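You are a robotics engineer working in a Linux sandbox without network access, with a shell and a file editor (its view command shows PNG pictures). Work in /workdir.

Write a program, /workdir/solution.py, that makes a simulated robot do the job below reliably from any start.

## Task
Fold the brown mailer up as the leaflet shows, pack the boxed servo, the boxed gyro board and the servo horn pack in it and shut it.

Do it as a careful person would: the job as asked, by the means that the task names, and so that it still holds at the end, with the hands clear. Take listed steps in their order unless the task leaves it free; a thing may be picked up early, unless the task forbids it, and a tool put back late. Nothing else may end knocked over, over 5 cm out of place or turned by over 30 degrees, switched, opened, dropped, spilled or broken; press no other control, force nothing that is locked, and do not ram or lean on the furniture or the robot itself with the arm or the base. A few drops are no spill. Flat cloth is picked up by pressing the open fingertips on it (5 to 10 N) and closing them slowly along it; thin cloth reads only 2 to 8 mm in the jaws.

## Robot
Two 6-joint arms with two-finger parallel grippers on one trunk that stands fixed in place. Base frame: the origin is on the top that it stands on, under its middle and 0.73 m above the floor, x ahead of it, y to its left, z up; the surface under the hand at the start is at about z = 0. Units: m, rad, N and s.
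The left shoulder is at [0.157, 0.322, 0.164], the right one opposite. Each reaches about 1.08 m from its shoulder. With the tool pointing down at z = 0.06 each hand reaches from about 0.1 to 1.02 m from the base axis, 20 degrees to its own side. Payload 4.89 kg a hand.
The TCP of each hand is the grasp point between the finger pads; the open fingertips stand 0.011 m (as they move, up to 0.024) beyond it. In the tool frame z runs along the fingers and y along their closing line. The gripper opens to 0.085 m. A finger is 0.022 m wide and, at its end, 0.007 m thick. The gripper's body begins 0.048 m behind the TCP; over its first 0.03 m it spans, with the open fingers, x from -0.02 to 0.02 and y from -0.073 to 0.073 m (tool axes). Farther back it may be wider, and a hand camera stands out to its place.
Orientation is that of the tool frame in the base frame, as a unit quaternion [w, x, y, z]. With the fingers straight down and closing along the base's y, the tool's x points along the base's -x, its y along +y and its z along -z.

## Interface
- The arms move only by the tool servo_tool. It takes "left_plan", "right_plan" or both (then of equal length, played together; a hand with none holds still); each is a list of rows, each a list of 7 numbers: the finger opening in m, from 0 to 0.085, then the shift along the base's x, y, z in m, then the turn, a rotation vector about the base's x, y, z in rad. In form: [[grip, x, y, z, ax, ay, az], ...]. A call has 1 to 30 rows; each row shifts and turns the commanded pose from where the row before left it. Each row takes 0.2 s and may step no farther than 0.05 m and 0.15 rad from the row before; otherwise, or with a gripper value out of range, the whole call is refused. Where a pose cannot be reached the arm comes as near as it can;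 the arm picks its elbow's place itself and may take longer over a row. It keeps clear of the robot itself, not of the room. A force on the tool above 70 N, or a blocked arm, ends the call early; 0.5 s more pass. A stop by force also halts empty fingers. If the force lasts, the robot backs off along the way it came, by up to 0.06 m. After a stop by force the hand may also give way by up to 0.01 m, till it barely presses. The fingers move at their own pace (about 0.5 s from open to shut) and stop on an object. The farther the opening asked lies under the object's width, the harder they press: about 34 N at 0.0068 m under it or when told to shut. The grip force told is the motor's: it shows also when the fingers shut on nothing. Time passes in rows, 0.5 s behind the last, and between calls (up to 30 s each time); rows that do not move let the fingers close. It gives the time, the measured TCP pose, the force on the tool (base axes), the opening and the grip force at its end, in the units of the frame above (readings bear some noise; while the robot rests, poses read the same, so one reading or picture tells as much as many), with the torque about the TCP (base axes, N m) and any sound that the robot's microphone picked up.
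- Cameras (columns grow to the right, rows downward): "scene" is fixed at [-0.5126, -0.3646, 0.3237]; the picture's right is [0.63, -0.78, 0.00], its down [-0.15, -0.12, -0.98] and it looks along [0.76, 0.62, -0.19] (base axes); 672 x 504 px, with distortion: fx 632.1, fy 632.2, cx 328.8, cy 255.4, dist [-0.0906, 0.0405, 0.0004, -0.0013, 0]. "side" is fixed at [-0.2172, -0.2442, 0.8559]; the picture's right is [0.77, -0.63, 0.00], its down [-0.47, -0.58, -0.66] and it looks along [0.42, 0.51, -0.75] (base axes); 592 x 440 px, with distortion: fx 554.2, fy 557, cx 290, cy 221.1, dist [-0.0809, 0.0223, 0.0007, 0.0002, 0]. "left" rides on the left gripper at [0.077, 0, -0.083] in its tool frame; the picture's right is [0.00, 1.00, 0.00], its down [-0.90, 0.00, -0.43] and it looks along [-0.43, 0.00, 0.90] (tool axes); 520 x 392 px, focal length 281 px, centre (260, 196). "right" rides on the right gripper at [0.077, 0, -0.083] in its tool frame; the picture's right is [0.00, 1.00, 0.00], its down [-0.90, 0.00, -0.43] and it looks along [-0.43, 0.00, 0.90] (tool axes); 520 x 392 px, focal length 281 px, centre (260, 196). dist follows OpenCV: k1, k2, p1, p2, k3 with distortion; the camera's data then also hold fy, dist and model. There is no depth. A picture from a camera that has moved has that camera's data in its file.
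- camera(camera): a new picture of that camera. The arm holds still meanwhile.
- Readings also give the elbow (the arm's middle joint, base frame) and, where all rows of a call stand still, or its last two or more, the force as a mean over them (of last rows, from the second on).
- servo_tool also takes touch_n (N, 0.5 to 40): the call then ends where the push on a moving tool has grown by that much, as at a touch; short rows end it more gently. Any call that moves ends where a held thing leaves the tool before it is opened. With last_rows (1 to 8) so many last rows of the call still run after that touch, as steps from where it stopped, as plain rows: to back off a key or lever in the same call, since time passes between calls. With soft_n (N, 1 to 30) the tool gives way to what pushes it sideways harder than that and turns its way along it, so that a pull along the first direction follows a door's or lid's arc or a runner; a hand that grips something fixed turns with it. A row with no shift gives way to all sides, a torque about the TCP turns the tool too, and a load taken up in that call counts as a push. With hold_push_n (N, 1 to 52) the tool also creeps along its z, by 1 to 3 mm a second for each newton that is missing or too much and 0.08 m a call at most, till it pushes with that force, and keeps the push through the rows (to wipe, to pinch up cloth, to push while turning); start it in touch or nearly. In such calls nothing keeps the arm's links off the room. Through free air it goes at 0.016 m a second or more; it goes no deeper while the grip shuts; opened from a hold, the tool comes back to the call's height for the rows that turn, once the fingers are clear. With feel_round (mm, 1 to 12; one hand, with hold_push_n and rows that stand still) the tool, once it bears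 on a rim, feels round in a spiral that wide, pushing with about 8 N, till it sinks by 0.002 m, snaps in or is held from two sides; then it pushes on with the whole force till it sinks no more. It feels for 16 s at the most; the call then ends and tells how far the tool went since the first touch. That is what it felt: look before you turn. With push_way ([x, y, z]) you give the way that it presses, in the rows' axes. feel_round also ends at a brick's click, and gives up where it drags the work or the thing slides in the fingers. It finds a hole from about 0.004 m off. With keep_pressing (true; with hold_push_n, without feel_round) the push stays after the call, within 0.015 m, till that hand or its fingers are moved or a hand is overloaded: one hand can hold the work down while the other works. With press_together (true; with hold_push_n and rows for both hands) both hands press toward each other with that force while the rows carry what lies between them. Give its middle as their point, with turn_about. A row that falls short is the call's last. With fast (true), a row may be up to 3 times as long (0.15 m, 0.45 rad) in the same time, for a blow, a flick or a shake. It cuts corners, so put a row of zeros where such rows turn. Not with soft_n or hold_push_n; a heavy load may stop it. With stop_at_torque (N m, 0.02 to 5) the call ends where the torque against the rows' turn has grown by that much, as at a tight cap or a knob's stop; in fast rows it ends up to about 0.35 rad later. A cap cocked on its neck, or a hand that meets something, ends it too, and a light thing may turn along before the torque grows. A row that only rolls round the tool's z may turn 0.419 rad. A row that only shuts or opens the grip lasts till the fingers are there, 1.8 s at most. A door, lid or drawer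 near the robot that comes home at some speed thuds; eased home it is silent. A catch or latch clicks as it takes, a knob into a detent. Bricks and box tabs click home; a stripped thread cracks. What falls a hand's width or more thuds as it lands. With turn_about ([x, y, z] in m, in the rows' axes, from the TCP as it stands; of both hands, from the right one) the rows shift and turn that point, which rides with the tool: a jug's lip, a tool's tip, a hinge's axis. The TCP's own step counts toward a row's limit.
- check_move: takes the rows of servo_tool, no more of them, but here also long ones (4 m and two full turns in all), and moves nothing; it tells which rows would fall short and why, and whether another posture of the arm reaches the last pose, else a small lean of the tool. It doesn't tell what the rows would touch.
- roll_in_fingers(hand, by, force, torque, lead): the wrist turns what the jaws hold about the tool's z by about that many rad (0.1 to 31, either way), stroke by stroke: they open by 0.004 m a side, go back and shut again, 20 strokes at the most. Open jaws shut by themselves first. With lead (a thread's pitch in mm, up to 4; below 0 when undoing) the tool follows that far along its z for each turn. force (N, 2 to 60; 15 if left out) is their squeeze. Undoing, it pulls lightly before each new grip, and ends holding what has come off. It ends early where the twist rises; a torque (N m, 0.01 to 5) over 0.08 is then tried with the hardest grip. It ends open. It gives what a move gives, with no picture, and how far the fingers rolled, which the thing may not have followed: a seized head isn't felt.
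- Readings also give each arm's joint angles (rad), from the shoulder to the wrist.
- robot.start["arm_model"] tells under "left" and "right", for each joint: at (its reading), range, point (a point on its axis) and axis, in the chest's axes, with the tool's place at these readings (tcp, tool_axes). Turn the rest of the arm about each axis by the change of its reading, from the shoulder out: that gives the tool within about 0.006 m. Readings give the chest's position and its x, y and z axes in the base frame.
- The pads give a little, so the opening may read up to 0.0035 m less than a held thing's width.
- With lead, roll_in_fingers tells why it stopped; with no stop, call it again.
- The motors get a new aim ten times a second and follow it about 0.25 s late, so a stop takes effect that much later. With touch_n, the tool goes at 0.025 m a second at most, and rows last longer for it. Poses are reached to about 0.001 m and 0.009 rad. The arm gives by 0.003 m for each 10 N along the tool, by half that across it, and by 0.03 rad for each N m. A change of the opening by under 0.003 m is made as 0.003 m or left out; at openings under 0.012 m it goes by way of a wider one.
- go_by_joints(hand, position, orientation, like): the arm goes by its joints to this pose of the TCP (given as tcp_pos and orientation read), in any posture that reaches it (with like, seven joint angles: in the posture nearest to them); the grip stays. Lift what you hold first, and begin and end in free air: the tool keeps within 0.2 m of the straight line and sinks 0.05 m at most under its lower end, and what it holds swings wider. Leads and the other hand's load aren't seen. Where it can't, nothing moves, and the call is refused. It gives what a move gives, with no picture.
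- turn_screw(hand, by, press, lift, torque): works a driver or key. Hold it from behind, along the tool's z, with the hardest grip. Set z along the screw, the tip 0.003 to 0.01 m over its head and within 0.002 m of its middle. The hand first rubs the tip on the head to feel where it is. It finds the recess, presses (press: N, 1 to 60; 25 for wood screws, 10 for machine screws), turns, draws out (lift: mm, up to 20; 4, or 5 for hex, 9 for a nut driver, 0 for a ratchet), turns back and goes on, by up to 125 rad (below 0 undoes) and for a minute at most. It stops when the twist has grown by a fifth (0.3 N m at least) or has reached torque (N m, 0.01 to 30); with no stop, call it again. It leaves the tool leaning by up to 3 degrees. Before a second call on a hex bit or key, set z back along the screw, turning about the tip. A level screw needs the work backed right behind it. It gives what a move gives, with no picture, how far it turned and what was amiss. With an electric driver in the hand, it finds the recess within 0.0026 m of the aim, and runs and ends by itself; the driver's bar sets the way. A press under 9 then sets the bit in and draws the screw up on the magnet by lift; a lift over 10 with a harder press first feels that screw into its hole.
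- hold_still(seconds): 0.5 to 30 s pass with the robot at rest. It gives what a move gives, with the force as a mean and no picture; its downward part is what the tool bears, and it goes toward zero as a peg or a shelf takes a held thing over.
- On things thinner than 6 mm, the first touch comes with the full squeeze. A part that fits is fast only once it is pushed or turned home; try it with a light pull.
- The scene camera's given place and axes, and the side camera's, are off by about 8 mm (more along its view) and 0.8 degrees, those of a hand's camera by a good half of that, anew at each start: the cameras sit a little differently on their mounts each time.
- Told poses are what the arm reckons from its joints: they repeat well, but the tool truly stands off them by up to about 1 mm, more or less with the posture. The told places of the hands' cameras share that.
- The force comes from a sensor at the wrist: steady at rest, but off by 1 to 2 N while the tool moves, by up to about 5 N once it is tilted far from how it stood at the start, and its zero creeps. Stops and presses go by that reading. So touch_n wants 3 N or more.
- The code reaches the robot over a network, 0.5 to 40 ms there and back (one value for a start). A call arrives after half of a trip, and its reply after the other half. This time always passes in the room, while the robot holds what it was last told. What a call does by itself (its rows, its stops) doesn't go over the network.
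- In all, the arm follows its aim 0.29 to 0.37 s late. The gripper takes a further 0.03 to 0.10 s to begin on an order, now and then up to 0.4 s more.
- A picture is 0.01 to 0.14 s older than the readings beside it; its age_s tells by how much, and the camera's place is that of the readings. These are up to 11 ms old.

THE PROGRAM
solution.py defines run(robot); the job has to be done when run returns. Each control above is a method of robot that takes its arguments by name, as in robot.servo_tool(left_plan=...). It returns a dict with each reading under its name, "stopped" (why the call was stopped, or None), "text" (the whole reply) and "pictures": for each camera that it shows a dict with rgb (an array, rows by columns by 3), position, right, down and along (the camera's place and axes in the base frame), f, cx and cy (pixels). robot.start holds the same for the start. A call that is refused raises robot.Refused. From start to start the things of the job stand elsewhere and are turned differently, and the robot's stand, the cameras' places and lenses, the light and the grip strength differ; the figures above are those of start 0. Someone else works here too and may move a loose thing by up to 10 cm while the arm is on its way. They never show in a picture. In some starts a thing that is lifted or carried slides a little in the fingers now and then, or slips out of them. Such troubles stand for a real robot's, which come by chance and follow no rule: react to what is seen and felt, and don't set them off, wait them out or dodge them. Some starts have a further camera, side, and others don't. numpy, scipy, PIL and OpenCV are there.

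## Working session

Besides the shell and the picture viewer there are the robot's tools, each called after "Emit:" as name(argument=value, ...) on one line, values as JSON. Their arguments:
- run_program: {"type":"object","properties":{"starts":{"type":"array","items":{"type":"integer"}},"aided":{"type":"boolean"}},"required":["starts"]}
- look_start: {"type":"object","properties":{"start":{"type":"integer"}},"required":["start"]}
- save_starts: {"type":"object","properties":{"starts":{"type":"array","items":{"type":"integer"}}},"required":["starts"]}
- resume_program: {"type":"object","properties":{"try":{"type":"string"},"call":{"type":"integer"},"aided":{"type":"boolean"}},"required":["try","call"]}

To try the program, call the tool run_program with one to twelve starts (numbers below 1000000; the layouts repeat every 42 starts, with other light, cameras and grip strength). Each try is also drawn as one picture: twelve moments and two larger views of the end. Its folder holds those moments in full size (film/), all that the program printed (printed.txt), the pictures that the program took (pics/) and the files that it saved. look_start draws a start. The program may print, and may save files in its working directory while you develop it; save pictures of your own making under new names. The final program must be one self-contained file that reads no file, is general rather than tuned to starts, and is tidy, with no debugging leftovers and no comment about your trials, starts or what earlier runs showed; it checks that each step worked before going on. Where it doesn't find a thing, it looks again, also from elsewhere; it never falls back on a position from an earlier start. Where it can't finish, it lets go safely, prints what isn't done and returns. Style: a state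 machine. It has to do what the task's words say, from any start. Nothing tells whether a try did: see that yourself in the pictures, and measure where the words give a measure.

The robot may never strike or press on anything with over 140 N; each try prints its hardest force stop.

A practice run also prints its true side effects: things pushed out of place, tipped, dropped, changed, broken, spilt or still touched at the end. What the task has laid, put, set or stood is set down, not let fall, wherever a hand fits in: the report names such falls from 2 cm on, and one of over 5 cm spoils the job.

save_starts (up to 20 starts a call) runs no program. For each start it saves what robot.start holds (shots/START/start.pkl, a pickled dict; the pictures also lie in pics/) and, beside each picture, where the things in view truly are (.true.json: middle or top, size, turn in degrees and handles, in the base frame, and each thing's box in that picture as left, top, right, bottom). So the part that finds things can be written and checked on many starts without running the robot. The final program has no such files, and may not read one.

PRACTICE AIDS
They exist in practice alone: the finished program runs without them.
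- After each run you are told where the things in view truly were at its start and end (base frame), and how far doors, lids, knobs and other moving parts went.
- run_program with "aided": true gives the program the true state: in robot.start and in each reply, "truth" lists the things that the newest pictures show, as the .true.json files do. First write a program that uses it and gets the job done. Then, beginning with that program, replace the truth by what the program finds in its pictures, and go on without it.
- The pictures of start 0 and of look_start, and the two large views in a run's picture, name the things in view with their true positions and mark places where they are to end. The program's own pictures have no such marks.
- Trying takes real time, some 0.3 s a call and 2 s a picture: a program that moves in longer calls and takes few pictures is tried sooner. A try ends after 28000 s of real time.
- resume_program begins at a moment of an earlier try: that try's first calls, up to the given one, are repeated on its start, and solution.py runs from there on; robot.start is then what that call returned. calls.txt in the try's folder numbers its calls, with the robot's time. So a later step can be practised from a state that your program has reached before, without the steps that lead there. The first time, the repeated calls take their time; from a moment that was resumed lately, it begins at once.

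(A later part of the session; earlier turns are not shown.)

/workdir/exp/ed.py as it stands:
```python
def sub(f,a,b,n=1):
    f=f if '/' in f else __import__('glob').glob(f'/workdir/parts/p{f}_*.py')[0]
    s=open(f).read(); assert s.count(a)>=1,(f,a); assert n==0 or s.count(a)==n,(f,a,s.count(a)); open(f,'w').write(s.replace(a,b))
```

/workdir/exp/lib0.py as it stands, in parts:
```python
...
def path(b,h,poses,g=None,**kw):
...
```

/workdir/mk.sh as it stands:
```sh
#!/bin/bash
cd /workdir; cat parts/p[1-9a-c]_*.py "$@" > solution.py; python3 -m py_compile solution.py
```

```bash
cd /workdir && cat parts/p3_strokes.py
```

```text
# ---------------------------------------------------------------- strokes, in the mailer's own frame

WALKING_GAP = 0.05
FINGER_WIDTH, FINGER_THICK = 0.022, 0.007
PINCH_OPEN = 0.03
FRONT_TOP, FIRST_LIFT, BACK_LIFT, BACK_TOP, WING_TOP = 146, 95, 132, 140, 160
GRIP_HEIGHT = 5.0
PACKING_LEAN = 8


class Stroke:
    """A way for one hand: named parts, each a list of (pose, opening, folds reached there)."""

    def __init__(self, folds, touches, **notes):
        self.folds, self.touches, self.notes = folds, touches, notes
        self.parts = {"come": []}

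    def add(self, part, pose, opening=0.0, folds=None):
        self.parts.setdefault(part, []).append((pose, opening, {**self.folds, **(folds or {})}))

    def come(self, pose, opening, *offsets):
        """The approach: from the first offset (mm) through the others to the pose."""
        for offset in (*offsets, (0, 0, 0)):
            self.add("come", (pose[0] + np.multiply(offset, MM), pose[1]), opening)

    def leave(self, key, *offsets):
        pose, opening, folds = key
        for offset in offsets:
            self.add("leave", (pose[0] + np.multiply(offset, MM), pose[1]), opening, folds)

    @cached_property
    def spot(self):
        """Tells a hold from other holds."""
        place, axes = self.parts["come"][-1][0]
        return tuple(np.round([*place, *axes.flat], 4))

    @cached_property
    def samples(self):
        """Keys that lie about 3 cm apart, with the ends of all parts."""
        kept = []
        for keys in self.parts.values():
            for key in keys:
                far = not kept or np.linalg.norm(key[0][0] - kept[-1][0][0]) + 0.25 * np.linalg.norm(
                    turn_between(key[0][1], kept[-1][0][1])) > 0.03
                if far or key is keys[-1]:
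                    kept.append(key)
        return kept


def tool(camera_side, lean=0.0, toward=0.0, sx=1, sy=1):
    """Tool axes from degrees, mirrored in X or Y where sx or sy is negative."""
    return np.diag([sx, sy, 1]) @ tool_axes(camera_side * DEG, lean * DEG, toward * DEG) @ np.diag([1, sx * sy, 1])


def between(first, last, share):
    return np.add(first, share * np.subtract(last, first))


def steps(first, last, step):
    return np.linspace(first, last, int(abs(last - first) / step) + 2)


def touch_pose(folds, panel, flat, axes, opening=0.0, off=0.0):
    """The pose in which the fingertips' nearest corner or edge lies on a panel's outer face."""
    frame, shift = panel_frames(folds)[panel]
    into = frame[:, 2]
    sizes = np.array([FINGER_WIDTH / 2, FINGER_THICK + opening / 2])
    corner = axes[:, :2] @ (sizes * np.clip(into @ axes[:, :2] / 0.15, -1, 1))
    return tip_pose((frame @ [*flat, -off] + shift) * MM - corner, axes, opening)


def edge_pose(contact, inward, upright, finger, engaged, pitch, roll=0.0, yaw=0.0):
    """The pose in which one finger's side bears on a card's edge, some mm above its tip."""
    along = np.cross(UP, inward)
    tilt = turn(UP * yaw * DEG) @ turn(inward * roll * DEG) @ turn(-along * pitch * DEG)
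    offset = finger * (WALKING_GAP + FINGER_THICK) / 2 * along + FINGER_WIDTH / 2 * inward + engaged * MM * UP
    return tip_pose(contact - tilt @ offset, tilt @ upright, WALKING_GAP)


# The two fingers take turns to bear on the edge and lift it, while the free one reaches lower:
# (finger, mm of it below the edge, height of the edge, pitch, roll, yaw), and the rows to get there.
WALK = [((1, 3, 3, 0, 0, -3), 0), ((1, 3, 11.5, 0, 8, -3), 4), ((1, 3, 11.5, 0, 8, 0), 2), ((-1, 11, 11.5, 0, 8, 0), 0),
        ((-1, 11, 11.5, 0, 8, 3), 2), ((-1, 11, 20, 0, -8, 3), 6), ((-1, 11, 20, 0, -8, 0), 2), ((1, 19, 20, 0, -8, 0), 0),
        ((1, 19, 20, 0, -8, -3), 2), ((1, 19, 21, 0, 0, -3), 3), ((1, 19, 21, 0, 0, 0), 2), ((1, 19, 30, 25, 0, 0), 6)]


def raising(folds, panel, touches, reach, top, camera, pitch):
    """Lifts a flat panel by the edge that lies reach mm from its crease and folds it to an angle."""
    _, crease, way, _ = PANELS[panel]
    outward = np.array([*way, 0.0])
    along = np.cross(UP, -outward)
    hinge = np.array([*crease, 0.0])
    bearing = np.arctan2(way[1], way[0])
    upright = tool_axes(bearing + camera * DEG)
    stroke = Stroke(folds, touches, inward=-outward)

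    def on_edge(finger, engaged, high, *tilts):
        spot = hinge + np.sqrt(reach ** 2 - (high - CARD) ** 2) * outward + high * UP
        return edge_pose(spot * MM + finger * (WALKING_GAP + FINGER_THICK) / 2 * along, -outward, upright,
                         finger, engaged, *tilts)

    def pose_at(angle):
        lean = np.interp(angle, [35, 65], [25, pitch])
        if angle + lean < 90:
            return on_edge(0, 19, CARD + (reach - 1.5) * np.sin(angle * DEG), lean)
        return touch_pose({**folds, panel: angle}, panel, (hinge + (reach - 17) * outward)[:2],
                          turn(-along * lean * DEG) @ upright, WALKING_GAP)

    start = np.arcsin(27 / reach) / DEG
    if folds[panel] > start + 3:
        start = folds[panel] - 3
        first = pose_at(start)
        stroke.come((first[0] + 12 * outward * MM, first[1]), WALKING_GAP, 10 * outward + 70 * UP)
    else:
        first = on_edge(*WALK[0][0])
        stroke.come((first[0] + (9 * outward + 8 * UP) * MM, first[1]), WALKING_GAP, 70 * UP)
        stroke.add("felt", first, WALKING_GAP)
        for (before, _), (after, rows) in zip(WALK, WALK[1:]):
            for row in range(rows):
                stroke.add("walk", on_edge(*between(before, after, (row + 1) / rows)), WALKING_GAP)
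    for angle in steps(start, top, 5)[1:]:
        stroke.add("fold", pose_at(angle), WALKING_GAP, {panel: angle})
    for key in stroke.parts["fold"][-2::-1]:
        if key[2][panel] > sprung_back(top) - 8:
            stroke.add("back", *key)
    last = stroke.parts["back"][-1]
    stroke.leave((last[0], last[1], {panel: sprung_back(top)}), 15 * outward, 20 * outward + 60 * UP)
    return stroke


def sprung_back(angle):
    """The angle at which a crease rests after it was held at this one."""
    return 0.64 * angle - 7


def front_strokes(folds):
    touches = ("front", "left front ear", "right front ear")
    return [raising(folds, "front", touches, -FRONT_EDGE - WALL_Y, FRONT_TOP, camera, pitch)
            for camera, pitch in ((0, 0), (0, 25), (180, 0), (180, 25))]


def back_strokes(folds, top):
    return [raising(folds, "back", ("lid", "flap"), FLAP_EDGE - WALL_Y, top, camera, pitch)
            for pitch in (25, 5) for camera in (0, 180)]


def lift_strokes(folds, side):
    return [raising(folds, side + " outer", side_panels(side), SIDE_EDGE - SIDE_X, 80, camera, pitch)
            for camera, pitch in ((0, 10), (180, 10))]


def sweeping(folds, panel, flat, top, axes_at, come, leave, sink=0.0):
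    """Pushes an upright panel round its crease with the shut fingertips, and then some mm straight down."""
    stroke = Stroke(folds, (panel,))
    start, rest = folds[panel], sprung_back(top + sink)
    stroke.come(touch_pose(folds, panel, flat, axes_at(start / top), off=9), 0.0, *come)
    for angle in steps(start, top, 8):
        pose = touch_pose({**folds, panel: angle}, panel, flat, axes_at(angle / top))
        stroke.add("fold", pose, 0.0, {panel: angle})
    if sink:
        stroke.add("fold", (pose[0] - sink * MM * UP, pose[1]), 0.0, {panel: top + 0.7 * sink})
    for key in stroke.parts["fold"][-2::-1]:
        if key[2][panel] > rest - 10:
            stroke.add("back", *key)
    last = stroke.parts["back"][-1]
    stroke.leave((last[0], 0.0, {panel: rest}), *leave)
    return stroke


def back_press_strokes(folds, sink):
    """Folds the raised back wall far forward, close to its crease, so that the lid's own crease takes no load."""
    start = folds["back"]

    def axes_at(angle, camera, last, toward):
        lean = np.interp(angle, [start, 125], [115 - start + 12 * (camera != 90), last])
        return tool(camera, lean, toward)

    return [sweeping(folds, "back", (0, WALL_Y + 50), BACK_TOP, lambda share: axes_at(share * BACK_TOP, *style),
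                     [(0, 50, 45)], [(0, 15, 5), (0, 55, 45)], sink)
            for style in ((90, 20, 90), (90, 0, 90), (0, 20, 90), (180, 20, 90), (0, 0, 90), (180, 0, 90))]


def back_ear_strokes(folds, side):
    s = SIDES[side]
    wall = turn([(folds["back"] - 90) * DEG, 0, 0])
    styles = [((315, 45, 5), (250, 30, -60)), ((270, 55, -10), (270, 30, -60)), ((270, 45, 5), (240, 25, -40)),
              ((270, 45, -20), (240, 25, -40)), ((45, 45, -20), (20, 45, -35)), ((90, 55, 5), (50, 45, -35))]
    return [sweeping(folds, side + " back ear", (s * 128, WALL_Y + 13), 162,
                     lambda share: wall @ tool(*between(first, last, share), s),
                     [(s * 60, 0, 25), (s * 30, 0, 0)], [(s * 20, -5, 5), (s * 50, -10, 50)])
            for first, last in styles]


def front_ear_strokes(folds, side):
    s = SIDES[side]
    styles = [((270, 15, -30), (270, 15, 20)), ((270, 15, -30), (270, 30, -10)), ((225, 15, -30), (225, 15, 20)),
              ((315, 30, -20), (300, 15, 10)), ((90, 30, -70), (90, 30, -10))]
    return [sweeping(folds, side + " front ear", (s * 126, -WALL_Y - 18), 160,
                     lambda share: tool(*between(first, last, share), s),
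                     [(s * 10, -5, 70), (0, -5, 0)], [(s * 10, 0, 5), (s * 20, 0, 70)])
            for first, last in styles]


def upright_strokes(folds, side):
    """Pushes the back wall forward, by the root of a wing, till its ears stand on the base."""
    s = SIDES[side]
    wing = side + " wing"
    strokes = []
    start = min(folds["back"], 80) - 3
    for camera, lean in ((270, 28), (315, 28), (0, 28), (90, 28), (180, 38), (45, 28)):
        axes = tool(camera, lean, 35, s)
        stroke = Stroke(folds, (wing,))

        def pose_at(back, lid=0.0, off=0.0):
            return touch_pose({**folds, "back": back, "lid": lid}, wing, (s * 104, LID_Y + 68), axes, off=off)

        stroke.come(pose_at(start, off=10), 0.0, (s * 45, 25, 50))
        for back, lid in [(back, 0) for back in steps(start, 91, 5)] + [(91, 6)]:
            stroke.add("fold", pose_at(back, lid), 0.0, {"back": max(back, folds["back"]), "lid": lid})
        for back in (91, 88, 85, 82, 78):
            stroke.add("back", pose_at(back), 0.0, {"back": max(back, 87)})
        stroke.leave(stroke.parts["back"][-1], (s * 45, 25, 50))
        strokes.append(stroke)
    return strokes


def roll_strokes(folds, side):
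    """One finger rolls the inner wall over the ears while the other backs the outer wall, or first rights a sprung one."""
    s = SIDES[side]
    names = side_panels(side)
    strokes = []
    for camera, lean in ((270, 8), (270, 22)):
        axes = tool(camera, lean, 270)
        stroke = Stroke(folds, (*names, side + " front ear", side + " back ear"))

        def spot_at(angles, radius):
            return on_panel({**folds, **dict(zip(names, angles))}, names[2], (s * (INNER_X + radius), -4, 0))

        def key_at(angles, radius, opening=WALKING_GAP, finger_edge=FINGER_THICK):
            spot = spot_at(angles, radius)
            if sum(angles) < 90:
                spot[0] = spot_at(angles, SIDE_EDGE - INNER_X)[0]
            pose = tip_pose(spot * MM + [s * (opening / 2 + finger_edge), 0, 0], axes, opening)
            return pose, opening, {**folds, **dict(zip(names, angles))}

        def backing(outer, opening, off=0.0):
            tilt, bent = turn([0, s * 18 * DEG, 0]), {**folds, names[0]: outer}
            spot = on_panel(bent, names[0], (s * (TOP_X - 10), -4, 0)) + [s * off, 0, 0]
            return tip_pose(spot * MM - tilt[:, 0] * s * opening / 2, tilt @ axes, opening), opening, bent

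        start = [folds[name] for name in names]
        if start[1] > 20:
            stroke.come(*backing(start[0], 0.08, 16)[:2], (s * 10, 0, 80))
            for outer, opening in [(outer, 0.08) for outer in steps(start[0], 89, 8)] + [(89, 0.06), (89, 0.045)]:
                stroke.add("fold", *backing(outer, opening))
        else:
            first = key_at(start, 42)[0]
            stroke.come((first[0] + [s * 0.015, 0, -0.004], axes), WALKING_GAP, (s * 10, 0, 70))
            for share in steps(0, 1, 0.2)[1:]:
                stroke.add("fold", *key_at(between(start, (88, 8, 8), share), 42))
            for top, inner, radius in ((20, 10, 40), (32, 12, 36), (45, 12, 32), (58, 12, 30), (70, 12, 30), (80, 14, 32)):
                stroke.add("fold", *key_at((90, top, inner), radius))
        for inner, radius in ((14, 36), (28, 39), (40, 44), (52, 48), (61, 50), (69, 50), (76, 49), (83, 48), (88, 48)):
            opening = (SIDE_X + 2 - s * spot_at((90, 90, inner), radius)[0]) * MM
            stroke.add("shut", *key_at((90, 90, inner), radius, opening, 0.0))
        last = stroke.parts["shut"][-1]
        stroke.leave((last[0], PINCH_OPEN, last[2]), (0, 0, 0), -75 * axes[:, 2])
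        for high in (88, 74):
            stroke.add("seat", tip_pose(np.array([s * 88, 0, high]) * MM, tool(camera, lean - 8, 270)), 0.0, last[2])
        strokes.append(stroke)
    return strokes


def wing_strokes(folds, side):
    """One finger folds a wing over while the other backs the lid."""
    s = SIDES[side]
    wing = side + " wing"
    strokes = []
    for camera, lean in ((0, 50), (0, 62), (180, 68)):
        axes = tool(camera, lean, 0, s)
        corner = FINGER_WIDTH / 2 * np.array([s * np.cos(lean * DEG), 0, -np.sin(lean * DEG)])
        stroke = Stroke(folds, (wing, "lid"))
        lid_back = on_panel(folds, "lid", (0, LID_Y + 60, 0))[1]

        def key_at(angle, off=0.0):
            depth = np.interp(angle, [90, 150], [43, 37])
            spot = on_panel({**folds, wing: angle}, wing, (s * (WING_X + depth), LID_Y + 62, -off))
            opening = WALKING_GAP if angle < 90 else min(WALKING_GAP, (lid_back - spot[1]) * MM)
            behind = opening / 2 + FINGER_THICK * np.clip((95 - angle) / 10, 0, 1)
            return tip_pose(spot * MM + corner + [0, behind, 0], axes, opening), opening, {wing: angle}

        stroke.come(key_at(0, 12)[0], WALKING_GAP, (s * 45, 0, 45))
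        for angle in steps(0, WING_TOP, 8):
            stroke.add("fold", *key_at(angle))
        for angle in (140, 125, 110, 95, 82):
            stroke.add("back", *key_at(angle))
        last = stroke.parts["back"][-1]
        stroke.leave((last[0], last[1], {wing: 93}), (s * 15, 0, 5), (s * 50, 0, 50))
        strokes.append(stroke)
    return strokes


def lid_shape(folds, lid, flap):
    """The folds with the lid this far forward of upright, and the flap at this angle to it."""
    return folds | {"lid": lid + 90 - folds["back"], "flap": flap}


FLAP_BENT, FLAP_REST = (-20, 104), (-6, 56)


def flap_strokes(folds):
    """Takes the flap loosely between the fingers and bends it forward, with the lid leant back."""
    strokes = []
    first = (folds["lid"] + folds["back"] - 90, folds["flap"])
    for camera, x in ((0, 0), (180, 0), (0, 25), (180, -25)):
        stroke = Stroke(folds, ("lid", "flap"))

        def key_at(angles, opening=0.004):
            bent, axes = lid_shape(folds, *angles), turn([sum(angles) * DEG, 0, 0]) @ tool(camera)
            return tip_pose(on_panel(bent, "flap", (x, FLAP_Y + 12, CARD / 2)) * MM, axes, opening), opening, bent

        pose = key_at(first, PINCH_OPEN)[0]
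        stroke.come(pose, PINCH_OPEN, -75 * pose[1][:, 2])
        for share in steps(0, 1, 0.06):
            stroke.add("fold", *key_at(between(first, FLAP_BENT, share)))
        for share in (0.33, 0.67, 1):
            stroke.add("back", *key_at(between(FLAP_BENT, FLAP_REST, share)))
        free = key_at(FLAP_REST, PINCH_OPEN)
        stroke.leave(free, (0, 0, 0), -65 * free[0][1][:, 2])
        strokes.append(stroke)
    return strokes


# The lid's angle from upright, the flap's fold, how far from its crease a finger bears on it, and the hand's forward lean.
TUCK = [(0, 35, 44, -25), (0, 55, 42, -25), (0, 72, 39, -25), (2, 88, 36, -22), (8, 100, 34, -13), (18, 110, 33, -5),
        (30, 116, 32, 3), (42, 118, 32, 13), (53, 118, 32, 22), (62, 115, 32, 28), (67, 110, 32, 30)]
TUCK_GAP = 0.036


def lid_strokes(folds):
    """One finger bends the flap under and puts it in behind the front wall, while the other brings the lid down and home."""
    strokes = []
    start = min(folds["lid"] + folds["back"] - 90, 55)
    for camera, x in ((0, 0), (180, 0), (0, 25), (180, -25)):
        stroke = Stroke(folds, ("lid", "flap", "front"))

        def key_at(lid, flap, panel, y, lean, opening, aside):
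            bent, tilt = lid_shape(folds, lid, flap), turn([lean * DEG, 0, 0])
            return tip_pose(on_panel(bent, panel, (x, y, 0)) * MM + aside * tilt[:, 1], tilt @ tool(camera), opening), opening, bent

        for lid, flap, radius, lean in TUCK:
            ahead = start * max(0, 1 - lid / 62)
            edge = FINGER_THICK * np.clip((90 + lean - lid - flap) / 9, 0, 1)
            stroke.add("fold", *key_at(lid + ahead, flap, "flap", FLAP_Y + radius, lean + ahead, TUCK_GAP, TUCK_GAP / 2 + edge))
        for lid, lean, opening in ((69, 16, 0.04), (72, 0, 0.044), (80, 0, 0.044), (88, 0, 0.044)):
            stroke.add("shut", *key_at(lid, 180 - lid, "lid", FLAP_Y - 30, lean, opening, -opening / 2))
        place, axes = stroke.parts["fold"][0][0]
        stroke.come((place + [0, 0.008, 0.008], axes), TUCK_GAP, (0, 15, 40))
        stroke.leave(stroke.parts["shut"][-1], 70 * UP)
        strokes.append(stroke)
    return strokes


def grasp_stroke(name, camera, lean, toward):
    """Takes a part between the fingers or sets it down, in the part's own frame."""
    span = PARTS[name][0][1 - round(camera / 90) % 2] * MM
    stroke = Stroke({}, (), span=span, lean=lean)
    high = GRIP_HEIGHT * MM + FINGER_WIDTH / 2 * np.sin(lean * DEG)
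    stroke.come(tip_pose(high * UP, tool(camera, lean, toward), span), span + 0.024, 85 * UP, 30 * UP)
    return stroke


def packing_grasps(name):
    return [grasp_stroke(name, camera, PACKING_LEAN, camera) for camera in (0, 180)]


@lru_cache(maxsize=None)
def any_grasps(name):
    return [grasp_stroke(name, camera + askew, lean, camera + askew + back) for askew in (0, 14, -14) for lean in (0, 12, 22, 33, 45)
            for camera in (0, 180, 90, 270) for back in ((0, 180) if lean else (0,))]


def packing_strokes(folds, name, x, end):
    """Sets a part down in the mailer at x, with its length along Y, and pushes it along to end."""
    grasp = packing_grasps(name)[0]
    span = grasp.notes["span"]
    place, axes = Placed((x * MM, -0.003), 270 * DEG).place(grasp.parts["come"][-1][0])
    stroke = Stroke(folds, (), span=span)
    stroke.come((place + CARD * MM * UP, axes), span, (0, -5, 100), (0, 0, 30), (0, 0, 12))
    stroke.leave((stroke.parts["come"][-1][0], span + 0.008, folds), (0, 0, 25), (0, -5, 85))
    if end != x:
        behind = np.sign(x - end) * (span / 2 + FINGER_THICK) / MM
        for spot, high in ((x + 1.3 * behind, 45), (x + 1.3 * behind, 10), (end + behind, 10), (x + behind, 10), (x + behind, 95)):
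            stroke.add("push", tip_pose(np.array([spot, -3, high]) * MM, axes))
    return [stroke]


# Places on the flat blank's rim where a fingertip can push, each with the heading into the card.
PUSH_SPOTS = [((s * x, y), 90 + s * (inward - 90)) for s in (-1, 1) for x, y, inward in (
    (30, FRONT_EDGE, 90), (75, FRONT_EDGE, 90), (140, -88, 180), (172, -53, 90), (204, -52, 90), (SIDE_EDGE + 2, -32, 180),
    (SIDE_EDGE + 2, 32, 180), (204, 52, 270), (172, 53, 270), (140, 88, 180), (135, 185, 180), (110, 212, 250),
    (77, 252, 180), (36, FLAP_EDGE, 270))]
PUSH_STYLES = [(camera, lean, toward) for lean, toward in ((0, 0), (25, 0), (25, 90), (25, 270)) for camera in (0, 90, 180, 270)]
BLANK_MIDDLE, BLANK_RADIUS = np.array([0.0, 40.0, 0.0]), 125.0


def slid(blank, spot, bearing, length):
    """Where the flat blank gets to when a spot of it is pushed some mm, toward a bearing that turns with it."""
    arm, force = np.array([*spot, 0.0]) - BLANK_MIDDLE, heading(bearing * DEG)
    spin = np.cross(arm, force)[2] / BLANK_RADIUS ** 2
    way = length / np.linalg.norm(force + spin * np.cross(UP, arm))
    angle = spin * way
    middle = BLANK_MIDDLE + way * np.sinc(angle / 2 / np.pi) * heading(bearing * DEG + angle / 2)
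    return Mailer(blank.world(middle - turn(angle * UP) @ BLANK_MIDDLE), blank.yaw + angle, blank.folds)


@lru_cache(maxsize=None)
def pushing(spot, inward, style, veer=0, length=0):
    """Slides the flat blank by its rim with the shut fingertips, which rest on the table."""
    camera, lean, toward = style
    axes, into = tool(inward + camera, lean, inward + toward), heading(inward * DEG)
    sizes = np.array([FINGER_WIDTH / 2, FINGER_THICK])
    tip = np.array([*spot, 0.0]) * MM - into * (sizes @ np.abs(into @ axes[:, :2])) + UP * (sizes @ np.abs(axes[2, :2]))
    pose = tip_pose(tip, axes)
    stroke = Stroke({}, ())
    stroke.come((pose[0] + (9 * UP - 8 * into) * MM, axes), 0.0, 65 * UP)
    if length:
        for way in steps(0, length, 15):
            stroke.add("push", slid(Mailer((0, 0), 0), spot, inward + veer, way).place(pose))
        stroke.leave(stroke.parts["push"][-1], 3 * UP - 3 * into, 70 * UP - 3 * into)
    return stroke


def pressing(folds, spot, touches, axes, force, opening=0.0):
    """Holds the mailer down with the fingertips."""
    stroke = Stroke(folds, touches, press=force)
    pose = tip_pose(np.multiply(spot, MM), axes, opening)
    stroke.come((pose[0] + 0.012 * UP, axes), opening, -80 * axes[:, 2])
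    stroke.add("hold", (pose[0] + 0.002 * UP, axes), opening)
    return stroke


def pinching(folds, x, lean, camera):
    """Holds the mailer by its front wall."""
    stroke = Stroke(folds, ("front",))
    axes = tool(camera, lean, 0)
    pose = tip_pose(np.array([x, -WALL_Y, 36]) * MM, axes, CARD * MM)
    stroke.come(pose, 0.04, -70 * axes[:, 2])
    stroke.add("hold", pose)
    return stroke


def carrying_strokes(folds):
    return [pinching(folds, x, lean, camera) for x, lean in ((0, 0), (30, 20), (-30, -20)) for camera in (0, 180)]


def base_holds(folds):
    return [pressing(folds, (s * x, 35, CARD), ("base",), tool(camera, lean, toward, s), 30)
            for x, camera, lean, toward in ((45, 90, 35, 90), (45, 45, 35, 45), (0, 135, 20, 45)) for s in SIDES.values()]


def side_holds(folds):
    return [pressing(folds, (s * 148, -22, CARD), (side + " outer",), tool(camera, lean, toward, s), 35)
            for camera, lean, toward in ((20, 30, 20), (-20, 30, -20), (50, 30, 50), (320, 42, 50))
            for side, s in SIDES.items()]


def front_holds(folds, side):
    """Holds that leave this side free."""
    s = SIDES[side]
    return [pinching(folds, -s * x, -s * lean, camera)
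            for x, lean in ((50, 15), (55, 0), (55, 28)) for camera in (90 + 90 * s, 90 - 90 * s)]


def top_holds(folds):
    """Holds on the top of a finished side wall."""
    return [pressing(folds, (s * 99, y, 65), side_panels(side), tool(0, 20, 0, s), 28, 0.045)
            for y in (-10, 10) for side, s in SIDES.items()]
```

```bash
cd /workdir && cat parts/p1_geometry.py parts/p8_eyes.py
```

```text
"""Fold a mailer, pack three boxed parts in it and shut it, with two arms.

Lengths are in metres in the base frame. Places on the mailer are in millimetres in its own
frame: X to its right, Y toward the lid, Z up, from the middle of its base.
"""
import heapq
import itertools
from collections import Counter, namedtuple
from functools import cached_property, lru_cache

import cv2
import numpy as np
from scipy.linalg import block_diag
from scipy.optimize import least_squares
from scipy.spatial import cKDTree
from scipy.spatial.distance import cdist
from scipy.spatial.transform import Rotation

MM = 0.001
DEG = np.pi / 180
UP = np.array([0.0, 0.0, 1.0])
HANDS = ("left", "right")
FAR_AWAY = np.array([[9.0, 9.0, 9.0]])


class Trouble(Exception):
    """A step did not work."""


class NoWay(Trouble):
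    """No plan was found for a step."""


class Knock(Trouble):
    """A travelling arm met something."""


# ---------------------------------------------------------------- geometry

def unit(v):
    v = np.asarray(v, float)
    return v / np.linalg.norm(v)


def turn(rotvec):
    return cv2.Rodrigues(np.asarray(rotvec, float))[0]


def turn_between(first, second):
    return Rotation.from_matrix(second @ first.T).as_rotvec()


def wrap(angle):
    return (angle + np.pi) % (2 * np.pi) - np.pi


def heading(angle):
    return np.array([np.cos(angle), np.sin(angle), 0.0])


def other(hand):
    return "left" if hand == "right" else "right"


def tool_axes(camera_side, lean=0.0, toward=0.0):
    """Fingers down with the camera toward one heading, then the wrist leant toward another."""
    x = heading(camera_side)
    upright = np.column_stack([x, np.cross(-UP, x), -UP])
    return turn(lean * heading(toward + np.pi / 2)) @ upright


def dots(a, b, step):
    count = max(2, int(np.ceil(np.linalg.norm(np.subtract(b, a)) / step)) + 1)
    return np.linspace(a, b, count)


def lifted(flat, height):
    return np.column_stack([flat, np.full(len(flat), height)])


def thinned(points, step):
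    return np.unique(np.round(points / step), axis=0) * step


class Placed:
    """A thing that lies on the table, with a frame of its own."""

    def __init__(self, centre, yaw):
        self.centre = np.array([centre[0], centre[1], 0.0])
        self.yaw = float(yaw)

    @cached_property
    def axes(self):
        return turn(self.yaw * UP)

    def world(self, points):
        return self.centre + np.asarray(points, float) @ self.axes.T * MM

    def local(self, points):
        return (np.asarray(points, float) - self.centre) @ self.axes / MM

    def place(self, pose):
        """A pose of its own frame, in the base frame."""
        return self.centre + self.axes @ pose[0], self.axes @ pose[1]

    def apart(self, another):
        """How far it lies from another place, with a turn counted as the way of a point 17 cm out."""
        return np.hypot(np.linalg.norm(self.centre - another.centre), 0.17 * wrap(self.yaw - another.yaw))


def fill_outline(outline, step):
    """Points along the rim of a polygon and on a grid within it."""
    outline = np.asarray(outline, np.float32)
    rim = [dots(a, b, step)[:-1] for a, b in zip(outline, np.roll(outline, -1, 0))]
    low, high = outline.min(0), outline.max(0)
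    grid = [(x, y) for x in np.arange(low[0], high[0], step) for y in np.arange(low[1], high[1], step)
            if cv2.pointPolygonTest(outline, (float(x), float(y)), True) > step / 2]
    return np.vstack(rim + [np.reshape(grid, (-1, 2))])


# ---------------------------------------------------------------- the mailer

CARD = 3.0
WALL_Y = 56.5
EAR_X = 90.0
SIDE_X = 93.2
TOP_X = 156.3
INNER_X = 163.1
LID_Y = 119.6
WING_X = 82.0
FLAP_Y = 229.1
FRONT_EDGE = -118.5
FLAP_EDGE = 285.0
SIDE_EDGE = 222.0


def mirrored(half):
    return half + [(-x, y) for x, y in reversed(half)]


def panel_table():
    """Each panel's parent, a point of its crease, the way it extends and its flat outline."""
    table = {
        "base": (None, (0, 0), (0, 0), mirrored([(SIDE_X, -WALL_Y), (SIDE_X, WALL_Y)])),
        "front": ("base", (0, -WALL_Y), (0, -1),
                  mirrored([(3, -109), (8, -112.5), (10, FRONT_EDGE), (EAR_X, FRONT_EDGE), (EAR_X, -WALL_Y)])),
        "back": ("base", (0, WALL_Y), (0, 1), mirrored([(EAR_X, WALL_Y), (EAR_X, LID_Y)])),
        "lid": ("back", (0, LID_Y), (0, 1), mirrored([(WING_X, LID_Y), (WING_X, FLAP_Y)])),
        "flap": ("lid", (0, FLAP_Y), (0, 1),
                 mirrored([(77, FLAP_Y), (77, 265), (75, 274), (68, 282), (57, FLAP_EDGE)])),
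    }
    ear = [(EAR_X, 59), (137, 59), (140, 62), (140, 102), (117, 115), (EAR_X, 117)]
    wing = [(WING_X, 120.5), (100, 126), (113, 136), (125, 150), (135, 166), (135, 203), (WING_X, 222)]
    for side, s in (("left", -1), ("right", 1)):
        for name, parent, crease, outline in (
                ("front ear", "front", EAR_X, [(x, -y) for x, y in ear]),
                ("back ear", "back", EAR_X, ear),
                ("wing", "lid", WING_X, wing),
                ("outer", "base", SIDE_X, [(SIDE_X, -57.5), (TOP_X, -57.5), (TOP_X, 57.5), (SIDE_X, 57.5)]),
                ("top", side + " outer", TOP_X, [(TOP_X, -53.5), (INNER_X, -53.5), (INNER_X, 53.5), (TOP_X, 53.5)]),
                ("inner", side + " top", INNER_X, [(INNER_X, -53.5), (SIDE_EDGE, -51), (SIDE_EDGE, 51), (INNER_X, 53.5)])):
            table[f"{side} {name}"] = (parent, (s * crease, 0), (s, 0), [(s * x, y) for x, y in outline])
    return table


PANELS = panel_table()
PANEL_DOTS = {name: fill_outline(panel[3], 10.0) for name, panel in PANELS.items()}
SIDES = {"left": -1, "right": 1}


def side_panels(side):
    return tuple(f"{side} {name}" for name in ("outer", "top", "inner"))


def boxed_in(side):
    """The folds that stand square once this side wall is locked."""
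    return "front", "back", f"{side} front ear", f"{side} back ear", *side_panels(side)


def is_rolled(folds, side):
    return min(folds[name] for name in side_panels(side)) > 75


def is_flat(folds):
    return max(folds.values()) < 5


def loose_folds(folds):
    """The folds that may have changed unnoticed."""
    fixed = [name for side in SIDES if is_rolled(folds, side) for name in boxed_in(side)]
    return ["front"] if is_flat(folds) else [name for name in PANELS if name not in fixed]


def panel_frames(folds):
    """For fold angles in degrees, the turn and shift that take each panel from flat to its place."""
    frames = {}
    for name, (parent, crease, way, _) in PANELS.items():
        if parent is None:
            frames[name] = (np.eye(3), np.zeros(3))
            continue
        pivot = np.array([*crease, CARD / 2])
        fold = turn(np.array([way[1], -way[0], 0.0]) * folds.get(name, 0.0) * DEG)
        axes, shift = frames[parent]
        frames[name] = (axes @ fold, axes @ (pivot - fold @ pivot) + shift)
    return frames


def on_panel(folds, name, flat_point):
    axes, shift = panel_frames(folds)[name]
    return axes @ np.asarray(flat_point, float) + shift


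def card_dots(folds, without=()):
    """Points all over the folded panels, in the mailer's frame."""
    frames = panel_frames(folds)
    return np.vstack([lifted(flat, CARD / 2) @ frames[name][0].T + frames[name][1]
                      for name, flat in PANEL_DOTS.items() if name not in without])


class Mailer(Placed):
    """Where the mailer lies and how far each crease is folded."""

    def __init__(self, centre, yaw, folds=None):
        super().__init__(centre, yaw)
        self.folds = {name: 0.0 for name in PANELS} | dict(folds or {})

    def bent(self, folds):
        return Mailer(self.centre, self.yaw, self.folds | folds)

    def cloud(self):
        return self.world(card_dots(self.folds))


# ---------------------------------------------------------------- the boxed parts

# Each part's size in mm, and its range of hues in degrees (warm is 0, green 90).
PARTS = {
    "servo horn pack": ((50, 36, 17), (33, 66)),
    "boxed gyro board": ((54, 38, 17), (70, 135)),
    "boxed servo": ((58, 42, 20), (150, 220)),
}
BOX_CORNERS = np.array([(x, y, z) for x in np.linspace(-0.5, 0.5, 5) for y in np.linspace(-0.5, 0.5, 4) for z in (0.0, 1.0)])


class Part(Placed):
    """A boxed part that lies with its length along its own X."""

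    def __init__(self, name, centre, yaw):
        super().__init__(centre, yaw)
        self.name = name

    def cloud(self):
        return self.world(BOX_CORNERS * PARTS[self.name][0])


# ---------------------------------------------------------------- looking

SURVEY = {"right": [(0.24, -0.62), (0.22, -0.2), (0.48, -0.05)], "left": [(0.24, 0.5), (0.48, 0.33), (0.22, 0.12)]}
SURVEY_HEIGHT, CLEAR_HEIGHT = 0.58, 0.35
FROM_ABOVE = [(0, 0), (9, 0), (9, 90), (9, 180), (9, 270)]
FROM_AROUND = [(25, bearing) for bearing in range(0, 360, 45)]
PATCH = lifted(list(itertools.product(np.linspace(-1, 1, 7), repeat=2)), 0.0)
BEHIND_SHOULDERS = {hand: foot_of(hand) + [-0.18, 0, 0.14] + PATCH * [0.05, 0.2, 0] for hand in HANDS}
# Until the table has been seen, the arms keep clear of these places.
UNSEEN = np.array([(x, y, 0.28) for x in np.arange(-0.3, 0.7, 0.04) for y in np.arange(-0.9, 0.9, 0.04) if not -0.2 < x < 0.42]
                  + [(-0.125, y, 0.16) for y in np.arange(-0.7, 0.7, 0.02)])
PART_MISFIT = 0.006
GOOD_FIT, FAIR_FIT = 0.72, 0.5


def from_aside(mailer, *bearings):
    return [(35, mailer.yaw / DEG + bearing + extra) for bearing in bearings for extra in (-20, 0, 20)]


class Eyes:
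    """Takes pictures with the hands' cameras and chooses where from."""

    def __init__(self, arms):
        self.arms = arms
        self.mounts = Mounts()
        self.greys = {}

    def take(self, hand):
        data = self.arms.robot.camera(camera=hand)["pictures"][hand]
        picture = Picture(hand, data, np.vstack([self.arms.body(name).whole for name in HANDS] + [POLE]))
        self.mounts.fix([picture])
        if hand in self.greys:
            picture.balance(self.greys[hand])
        return picture

    def best_view(self, neighbours, points, distance, slants, cloud):
        """(share of the points in sight, hand, pose) of the best view by one of the hands, each beside its neighbour."""
        target = (points.min(0) + points.max(0)) / 2
        best = (-np.inf, 0.0, None, None)
        for hand, neighbour in neighbours.items():
            opening = self.arms.opening(hand)
            space = Surroundings(hand, opening, neighbour, cloud, 0.03)
            for pose in view_poses(target, distance, slants):
                joints = solve_joints(hand, pose)
                if joints is None:
                    continue
                shapes = np.vstack([Body(hand, joints, opening).whole, neighbour.whole, POLE])
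                share = in_view(camera_pose(pose), points, shapes).mean()
                score = share - 0.1 * np.linalg.norm((joints - self.arms.joints(hand)) * JOINT_WEIGHT)
                if score > best[0] and space.room(joints) > 0.005:
                    best = score, share, hand, pose
        return best[1:]

    def settle_colours(self, pictures):
        self.greys = {hand: table_grey([picture for picture in pictures if picture.hand == hand]) for hand in HANDS}
        for picture in pictures:
            picture.balance(self.greys[picture.hand])

    def measure(self, pictures, belief, doubtful=()):
        """The mailer as the pictures show it, or None; a good fit also tells how the cameras sit."""
        finding = measure_mailer(pictures, [belief], self.mounts, doubtful)
        if finding.agreement < GOOD_FIT:
            self.mounts.fix(pictures)
            guesses = [belief, search_mailer(pictures, belief, 0.12, range(-30, 31, 5))]
            finding = measure_mailer(pictures, guesses, self.mounts, [*doubtful, *loose_folds(belief.folds)])
        if finding.agreement > GOOD_FIT:
            self.mounts = finding.mounts
        self.mounts.fix(pictures)
        return finding.mailer if finding.agreement > FAIR_FIT else None

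    def find_blank(self, pictures):
        """The flat mailer in pictures of the whole table, or None."""
        spots = np.vstack([picture.ground(picture.pixels[::4, ::4])[(picture.card[::4, ::4] > 0.8) & (picture.clear[::4, ::4] > 0)]
                           for picture in pictures])
        spots = thinned(spots[(np.abs(spots[:, 0] - 0.25) < 0.3) & (np.abs(spots[:, 1]) < 0.9)], 0.01)
        for _ in range(3):
            if len(spots) < 100:
                break
            crowds = cKDTree(spots).query_ball_point(spots, 0.16, return_length=True)
            blank = self.measure(pictures, search_mailer(pictures, Mailer(spots[crowds.argmax()], 0), 0.14, range(0, 360, 6)))
            if blank:
                return blank
            spots = spots[np.linalg.norm(spots - spots[crowds.argmax()], axis=1) > 0.2]
        return None


def best_part(pictures, name, scene, near=None):
    """The best sighting of a part on the table in the pictures, or None."""
    found = [(misfit + (0.01 * np.linalg.norm(part.centre - near.centre) if near else 0), part)
             for picture in pictures for misfit, part in find_parts(picture, name)
             if misfit < PART_MISFIT and scene.inset(part.centre) > -0.01]
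    if not found:
        return None
    part = min(found, key=lambda sighting: sighting[0])[1]
    return Part(name, part.centre, near.yaw + wrap(2 * (part.yaw - near.yaw)) / 2) if near else part
```

```bash
cd /workdir && sleep 500; cat /tmp/mock_all.txt
```

```text
3 cpu 110 sim 1097 calls 387 pics 49 push 5 park 3 carry 8 | The mailer is packed and shut. {}
41 cpu 124 sim 949 calls 335 pics 43 push 3 park 2 carry 7 | The mailer is packed and shut. {}
23 cpu 157 sim 904 calls 320 pics 41 push 0 park 3 carry 7 | The mailer is packed and shut. {}
1 cpu 135 sim 886 calls 313 pics 41 push 0 park 3 carry 6 | The mailer is packed and shut. {}
4 cpu 193 sim 1016 calls 358 pics 47 push 3 park 3 carry 8 | The mailer is packed and shut. {}
38 cpu 71 sim 879 calls 306 pics 39 push 3 park 2 carry 5 | The mailer is packed and shut. {}
5 cpu 165 sim 1017 calls 355 pics 46 push 2 park 3 carry 8 | The mailer is packed and shut. {}
11 cpu 177 sim 1005 calls 350 pics 44 push 3 park 3 carry 7 | The mailer is packed and shut. {}
15 cpu 190 sim 899 calls 321 pics 42 push 2 park 3 carry 5 | The mailer is packed and shut. {}
20 cpu 275 sim 966 calls 339 pics 43 push 1 park 5 carry 5 | The mailer is packed and shut. {}
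21 cpu 151 sim 936 calls 328 pics 43 push 3 park 2 carry 6 | The mailer is packed and shut. {}
```

```bash
cd /workdir && python3 - <<'E'
import sys; sys.path.insert(0,'exp')
from ed import sub
sub('a','BERTHS = {"servo horn pack": (26, 51), "boxed gyro board": (-26, -50), "boxed servo": (1, 1)}','BERTHS = {"boxed servo": (23, 48), "boxed gyro board": (-26, -50), "servo horn pack": (-2, -2)}')
E
sleep 330; cat /tmp/mock_all.txt | tail -4; cat runs/060_start47/printed.txt | head -30; ls runs/060_start47; cat exp/bs.py | head -40
```

```text
29 cpu 119 sim 957 calls 334 pics 43 push 2 park 3 carry 5 | The mailer is packed and shut. {}
31 cpu 109 sim 902 calls 314 pics 42 push 2 park 2 carry 6 | The mailer is packed and shut. {}
33 cpu 176 sim 990 calls 353 pics 46 push 2 park 3 carry 8 | The mailer is packed and shut. {'there is no free way for the left hand': 1}
35 cpu 163 sim 964 calls 334 pics 42 push 2 park 3 carry 6 | The mailer is packed and shut. {}
  the servo horn pack has slipped out
  the left hand did not get to its place
  the boxed gyro board lies out of this grasp's reach
== #633 t=1979 cpu=365 19:51:55 The mailer is packed and shut.
calls 634 t 1985.4 cpu 365

calls.txt
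film
film.png
log_001.pkl
log_002.pkl
log_003.pkl
log_004.pkl
log_005.pkl
log_006.pkl
log_007.pkl
log_008.pkl
log_009.pkl
log_010.pkl
log_011.pkl
log_012.pkl
log_013.pkl
log_014.pkl
log_015.pkl
log_016.pkl
log_017.pkl
log_018.pkl
log_019.pkl
log_020.pkl
log_021.pkl
log_022.pkl
log_023.pkl
log_024.pkl
log_025.pkl
log_026.pkl
log_027.pkl
log_028.pkl
log_029.pkl
log_030.pkl
log_031.pkl
out.txt
pics
printed.txt
solution.py
state_0000.pkl
state_0039.pkl
state_0046.pkl
state_0055.pkl
state_0072.pkl
state_0089.pkl
state_0097.pkl
state_0127.pkl
state_0140.pkl
state_0169.pkl
state_0203.pkl
state_0225.pkl
state_0248.pkl
state_0274.pkl
state_0286.pkl
state_0316.pkl
state_0329.pkl
state_0353.pkl
state_0366.pkl
state_0402.pkl
state_0433.pkl
state_0446.pkl
state_0470.pkl
state_0497.pkl
state_0500.pkl
state_0507.pkl
state_0527.pkl
state_0547.pkl
state_0564.pkl
state_0585.pkl
state_0615.pkl
state_0633.pkl
import sys,re,glob
for d in sorted(sum([glob.glob(f'/workdir/runs/{a}*') for a in sys.argv[1:]],[])):
    f=d+'/out.txt' if glob.glob(d+'/out.txt') else d+'/printed.txt'; o=[]; st=None; fit=''; ck=''
    for l in open(f):
        m=re.match(r'== #\d+ t=(\d+) cpu=\S+ \S+ (.*)',l)
        if m: st=''.join(w[0] for w in m[2].replace('_',' ').split()); t=m[1]; ck=''
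        if l.startswith('    fit'): fit=l.split()[1][1:]
        if 'click' in l: ck+='*'*l.count('click')
        m=re.search(r'look .*back=(\d+)',l)
        if m and st[:2] in('pb','fe','rb','rs','ls') and int(m[1])>72 and not (st[:2]=='pb' and len(st)>2):
            x=re.search(r'front=(\d+)',l); o.append(f"{st.replace('fe','')}{fit if st[:2] in ('pb','rb') or st[-1]=='b' else ''}:{m[1]}{ck}"+(f'f{x[1]}' if x else ''))
    print(d.split('/')[-1][:3]+'/'+d.split('start')[-1],' '.join(o))
```

```bash
cd /workdir && ./mk.sh exp/aid.py && tail -3 solution.py && pgrep -f mock.py
```

```text
    try: job.run()
    except Exception: print(traceback.format_exc()[-900:])
    job.flush(); print('calls', job.spy.n, 't', job.arms.reading['t'], 'cpu', round(time.process_time() - job.cpu))
```

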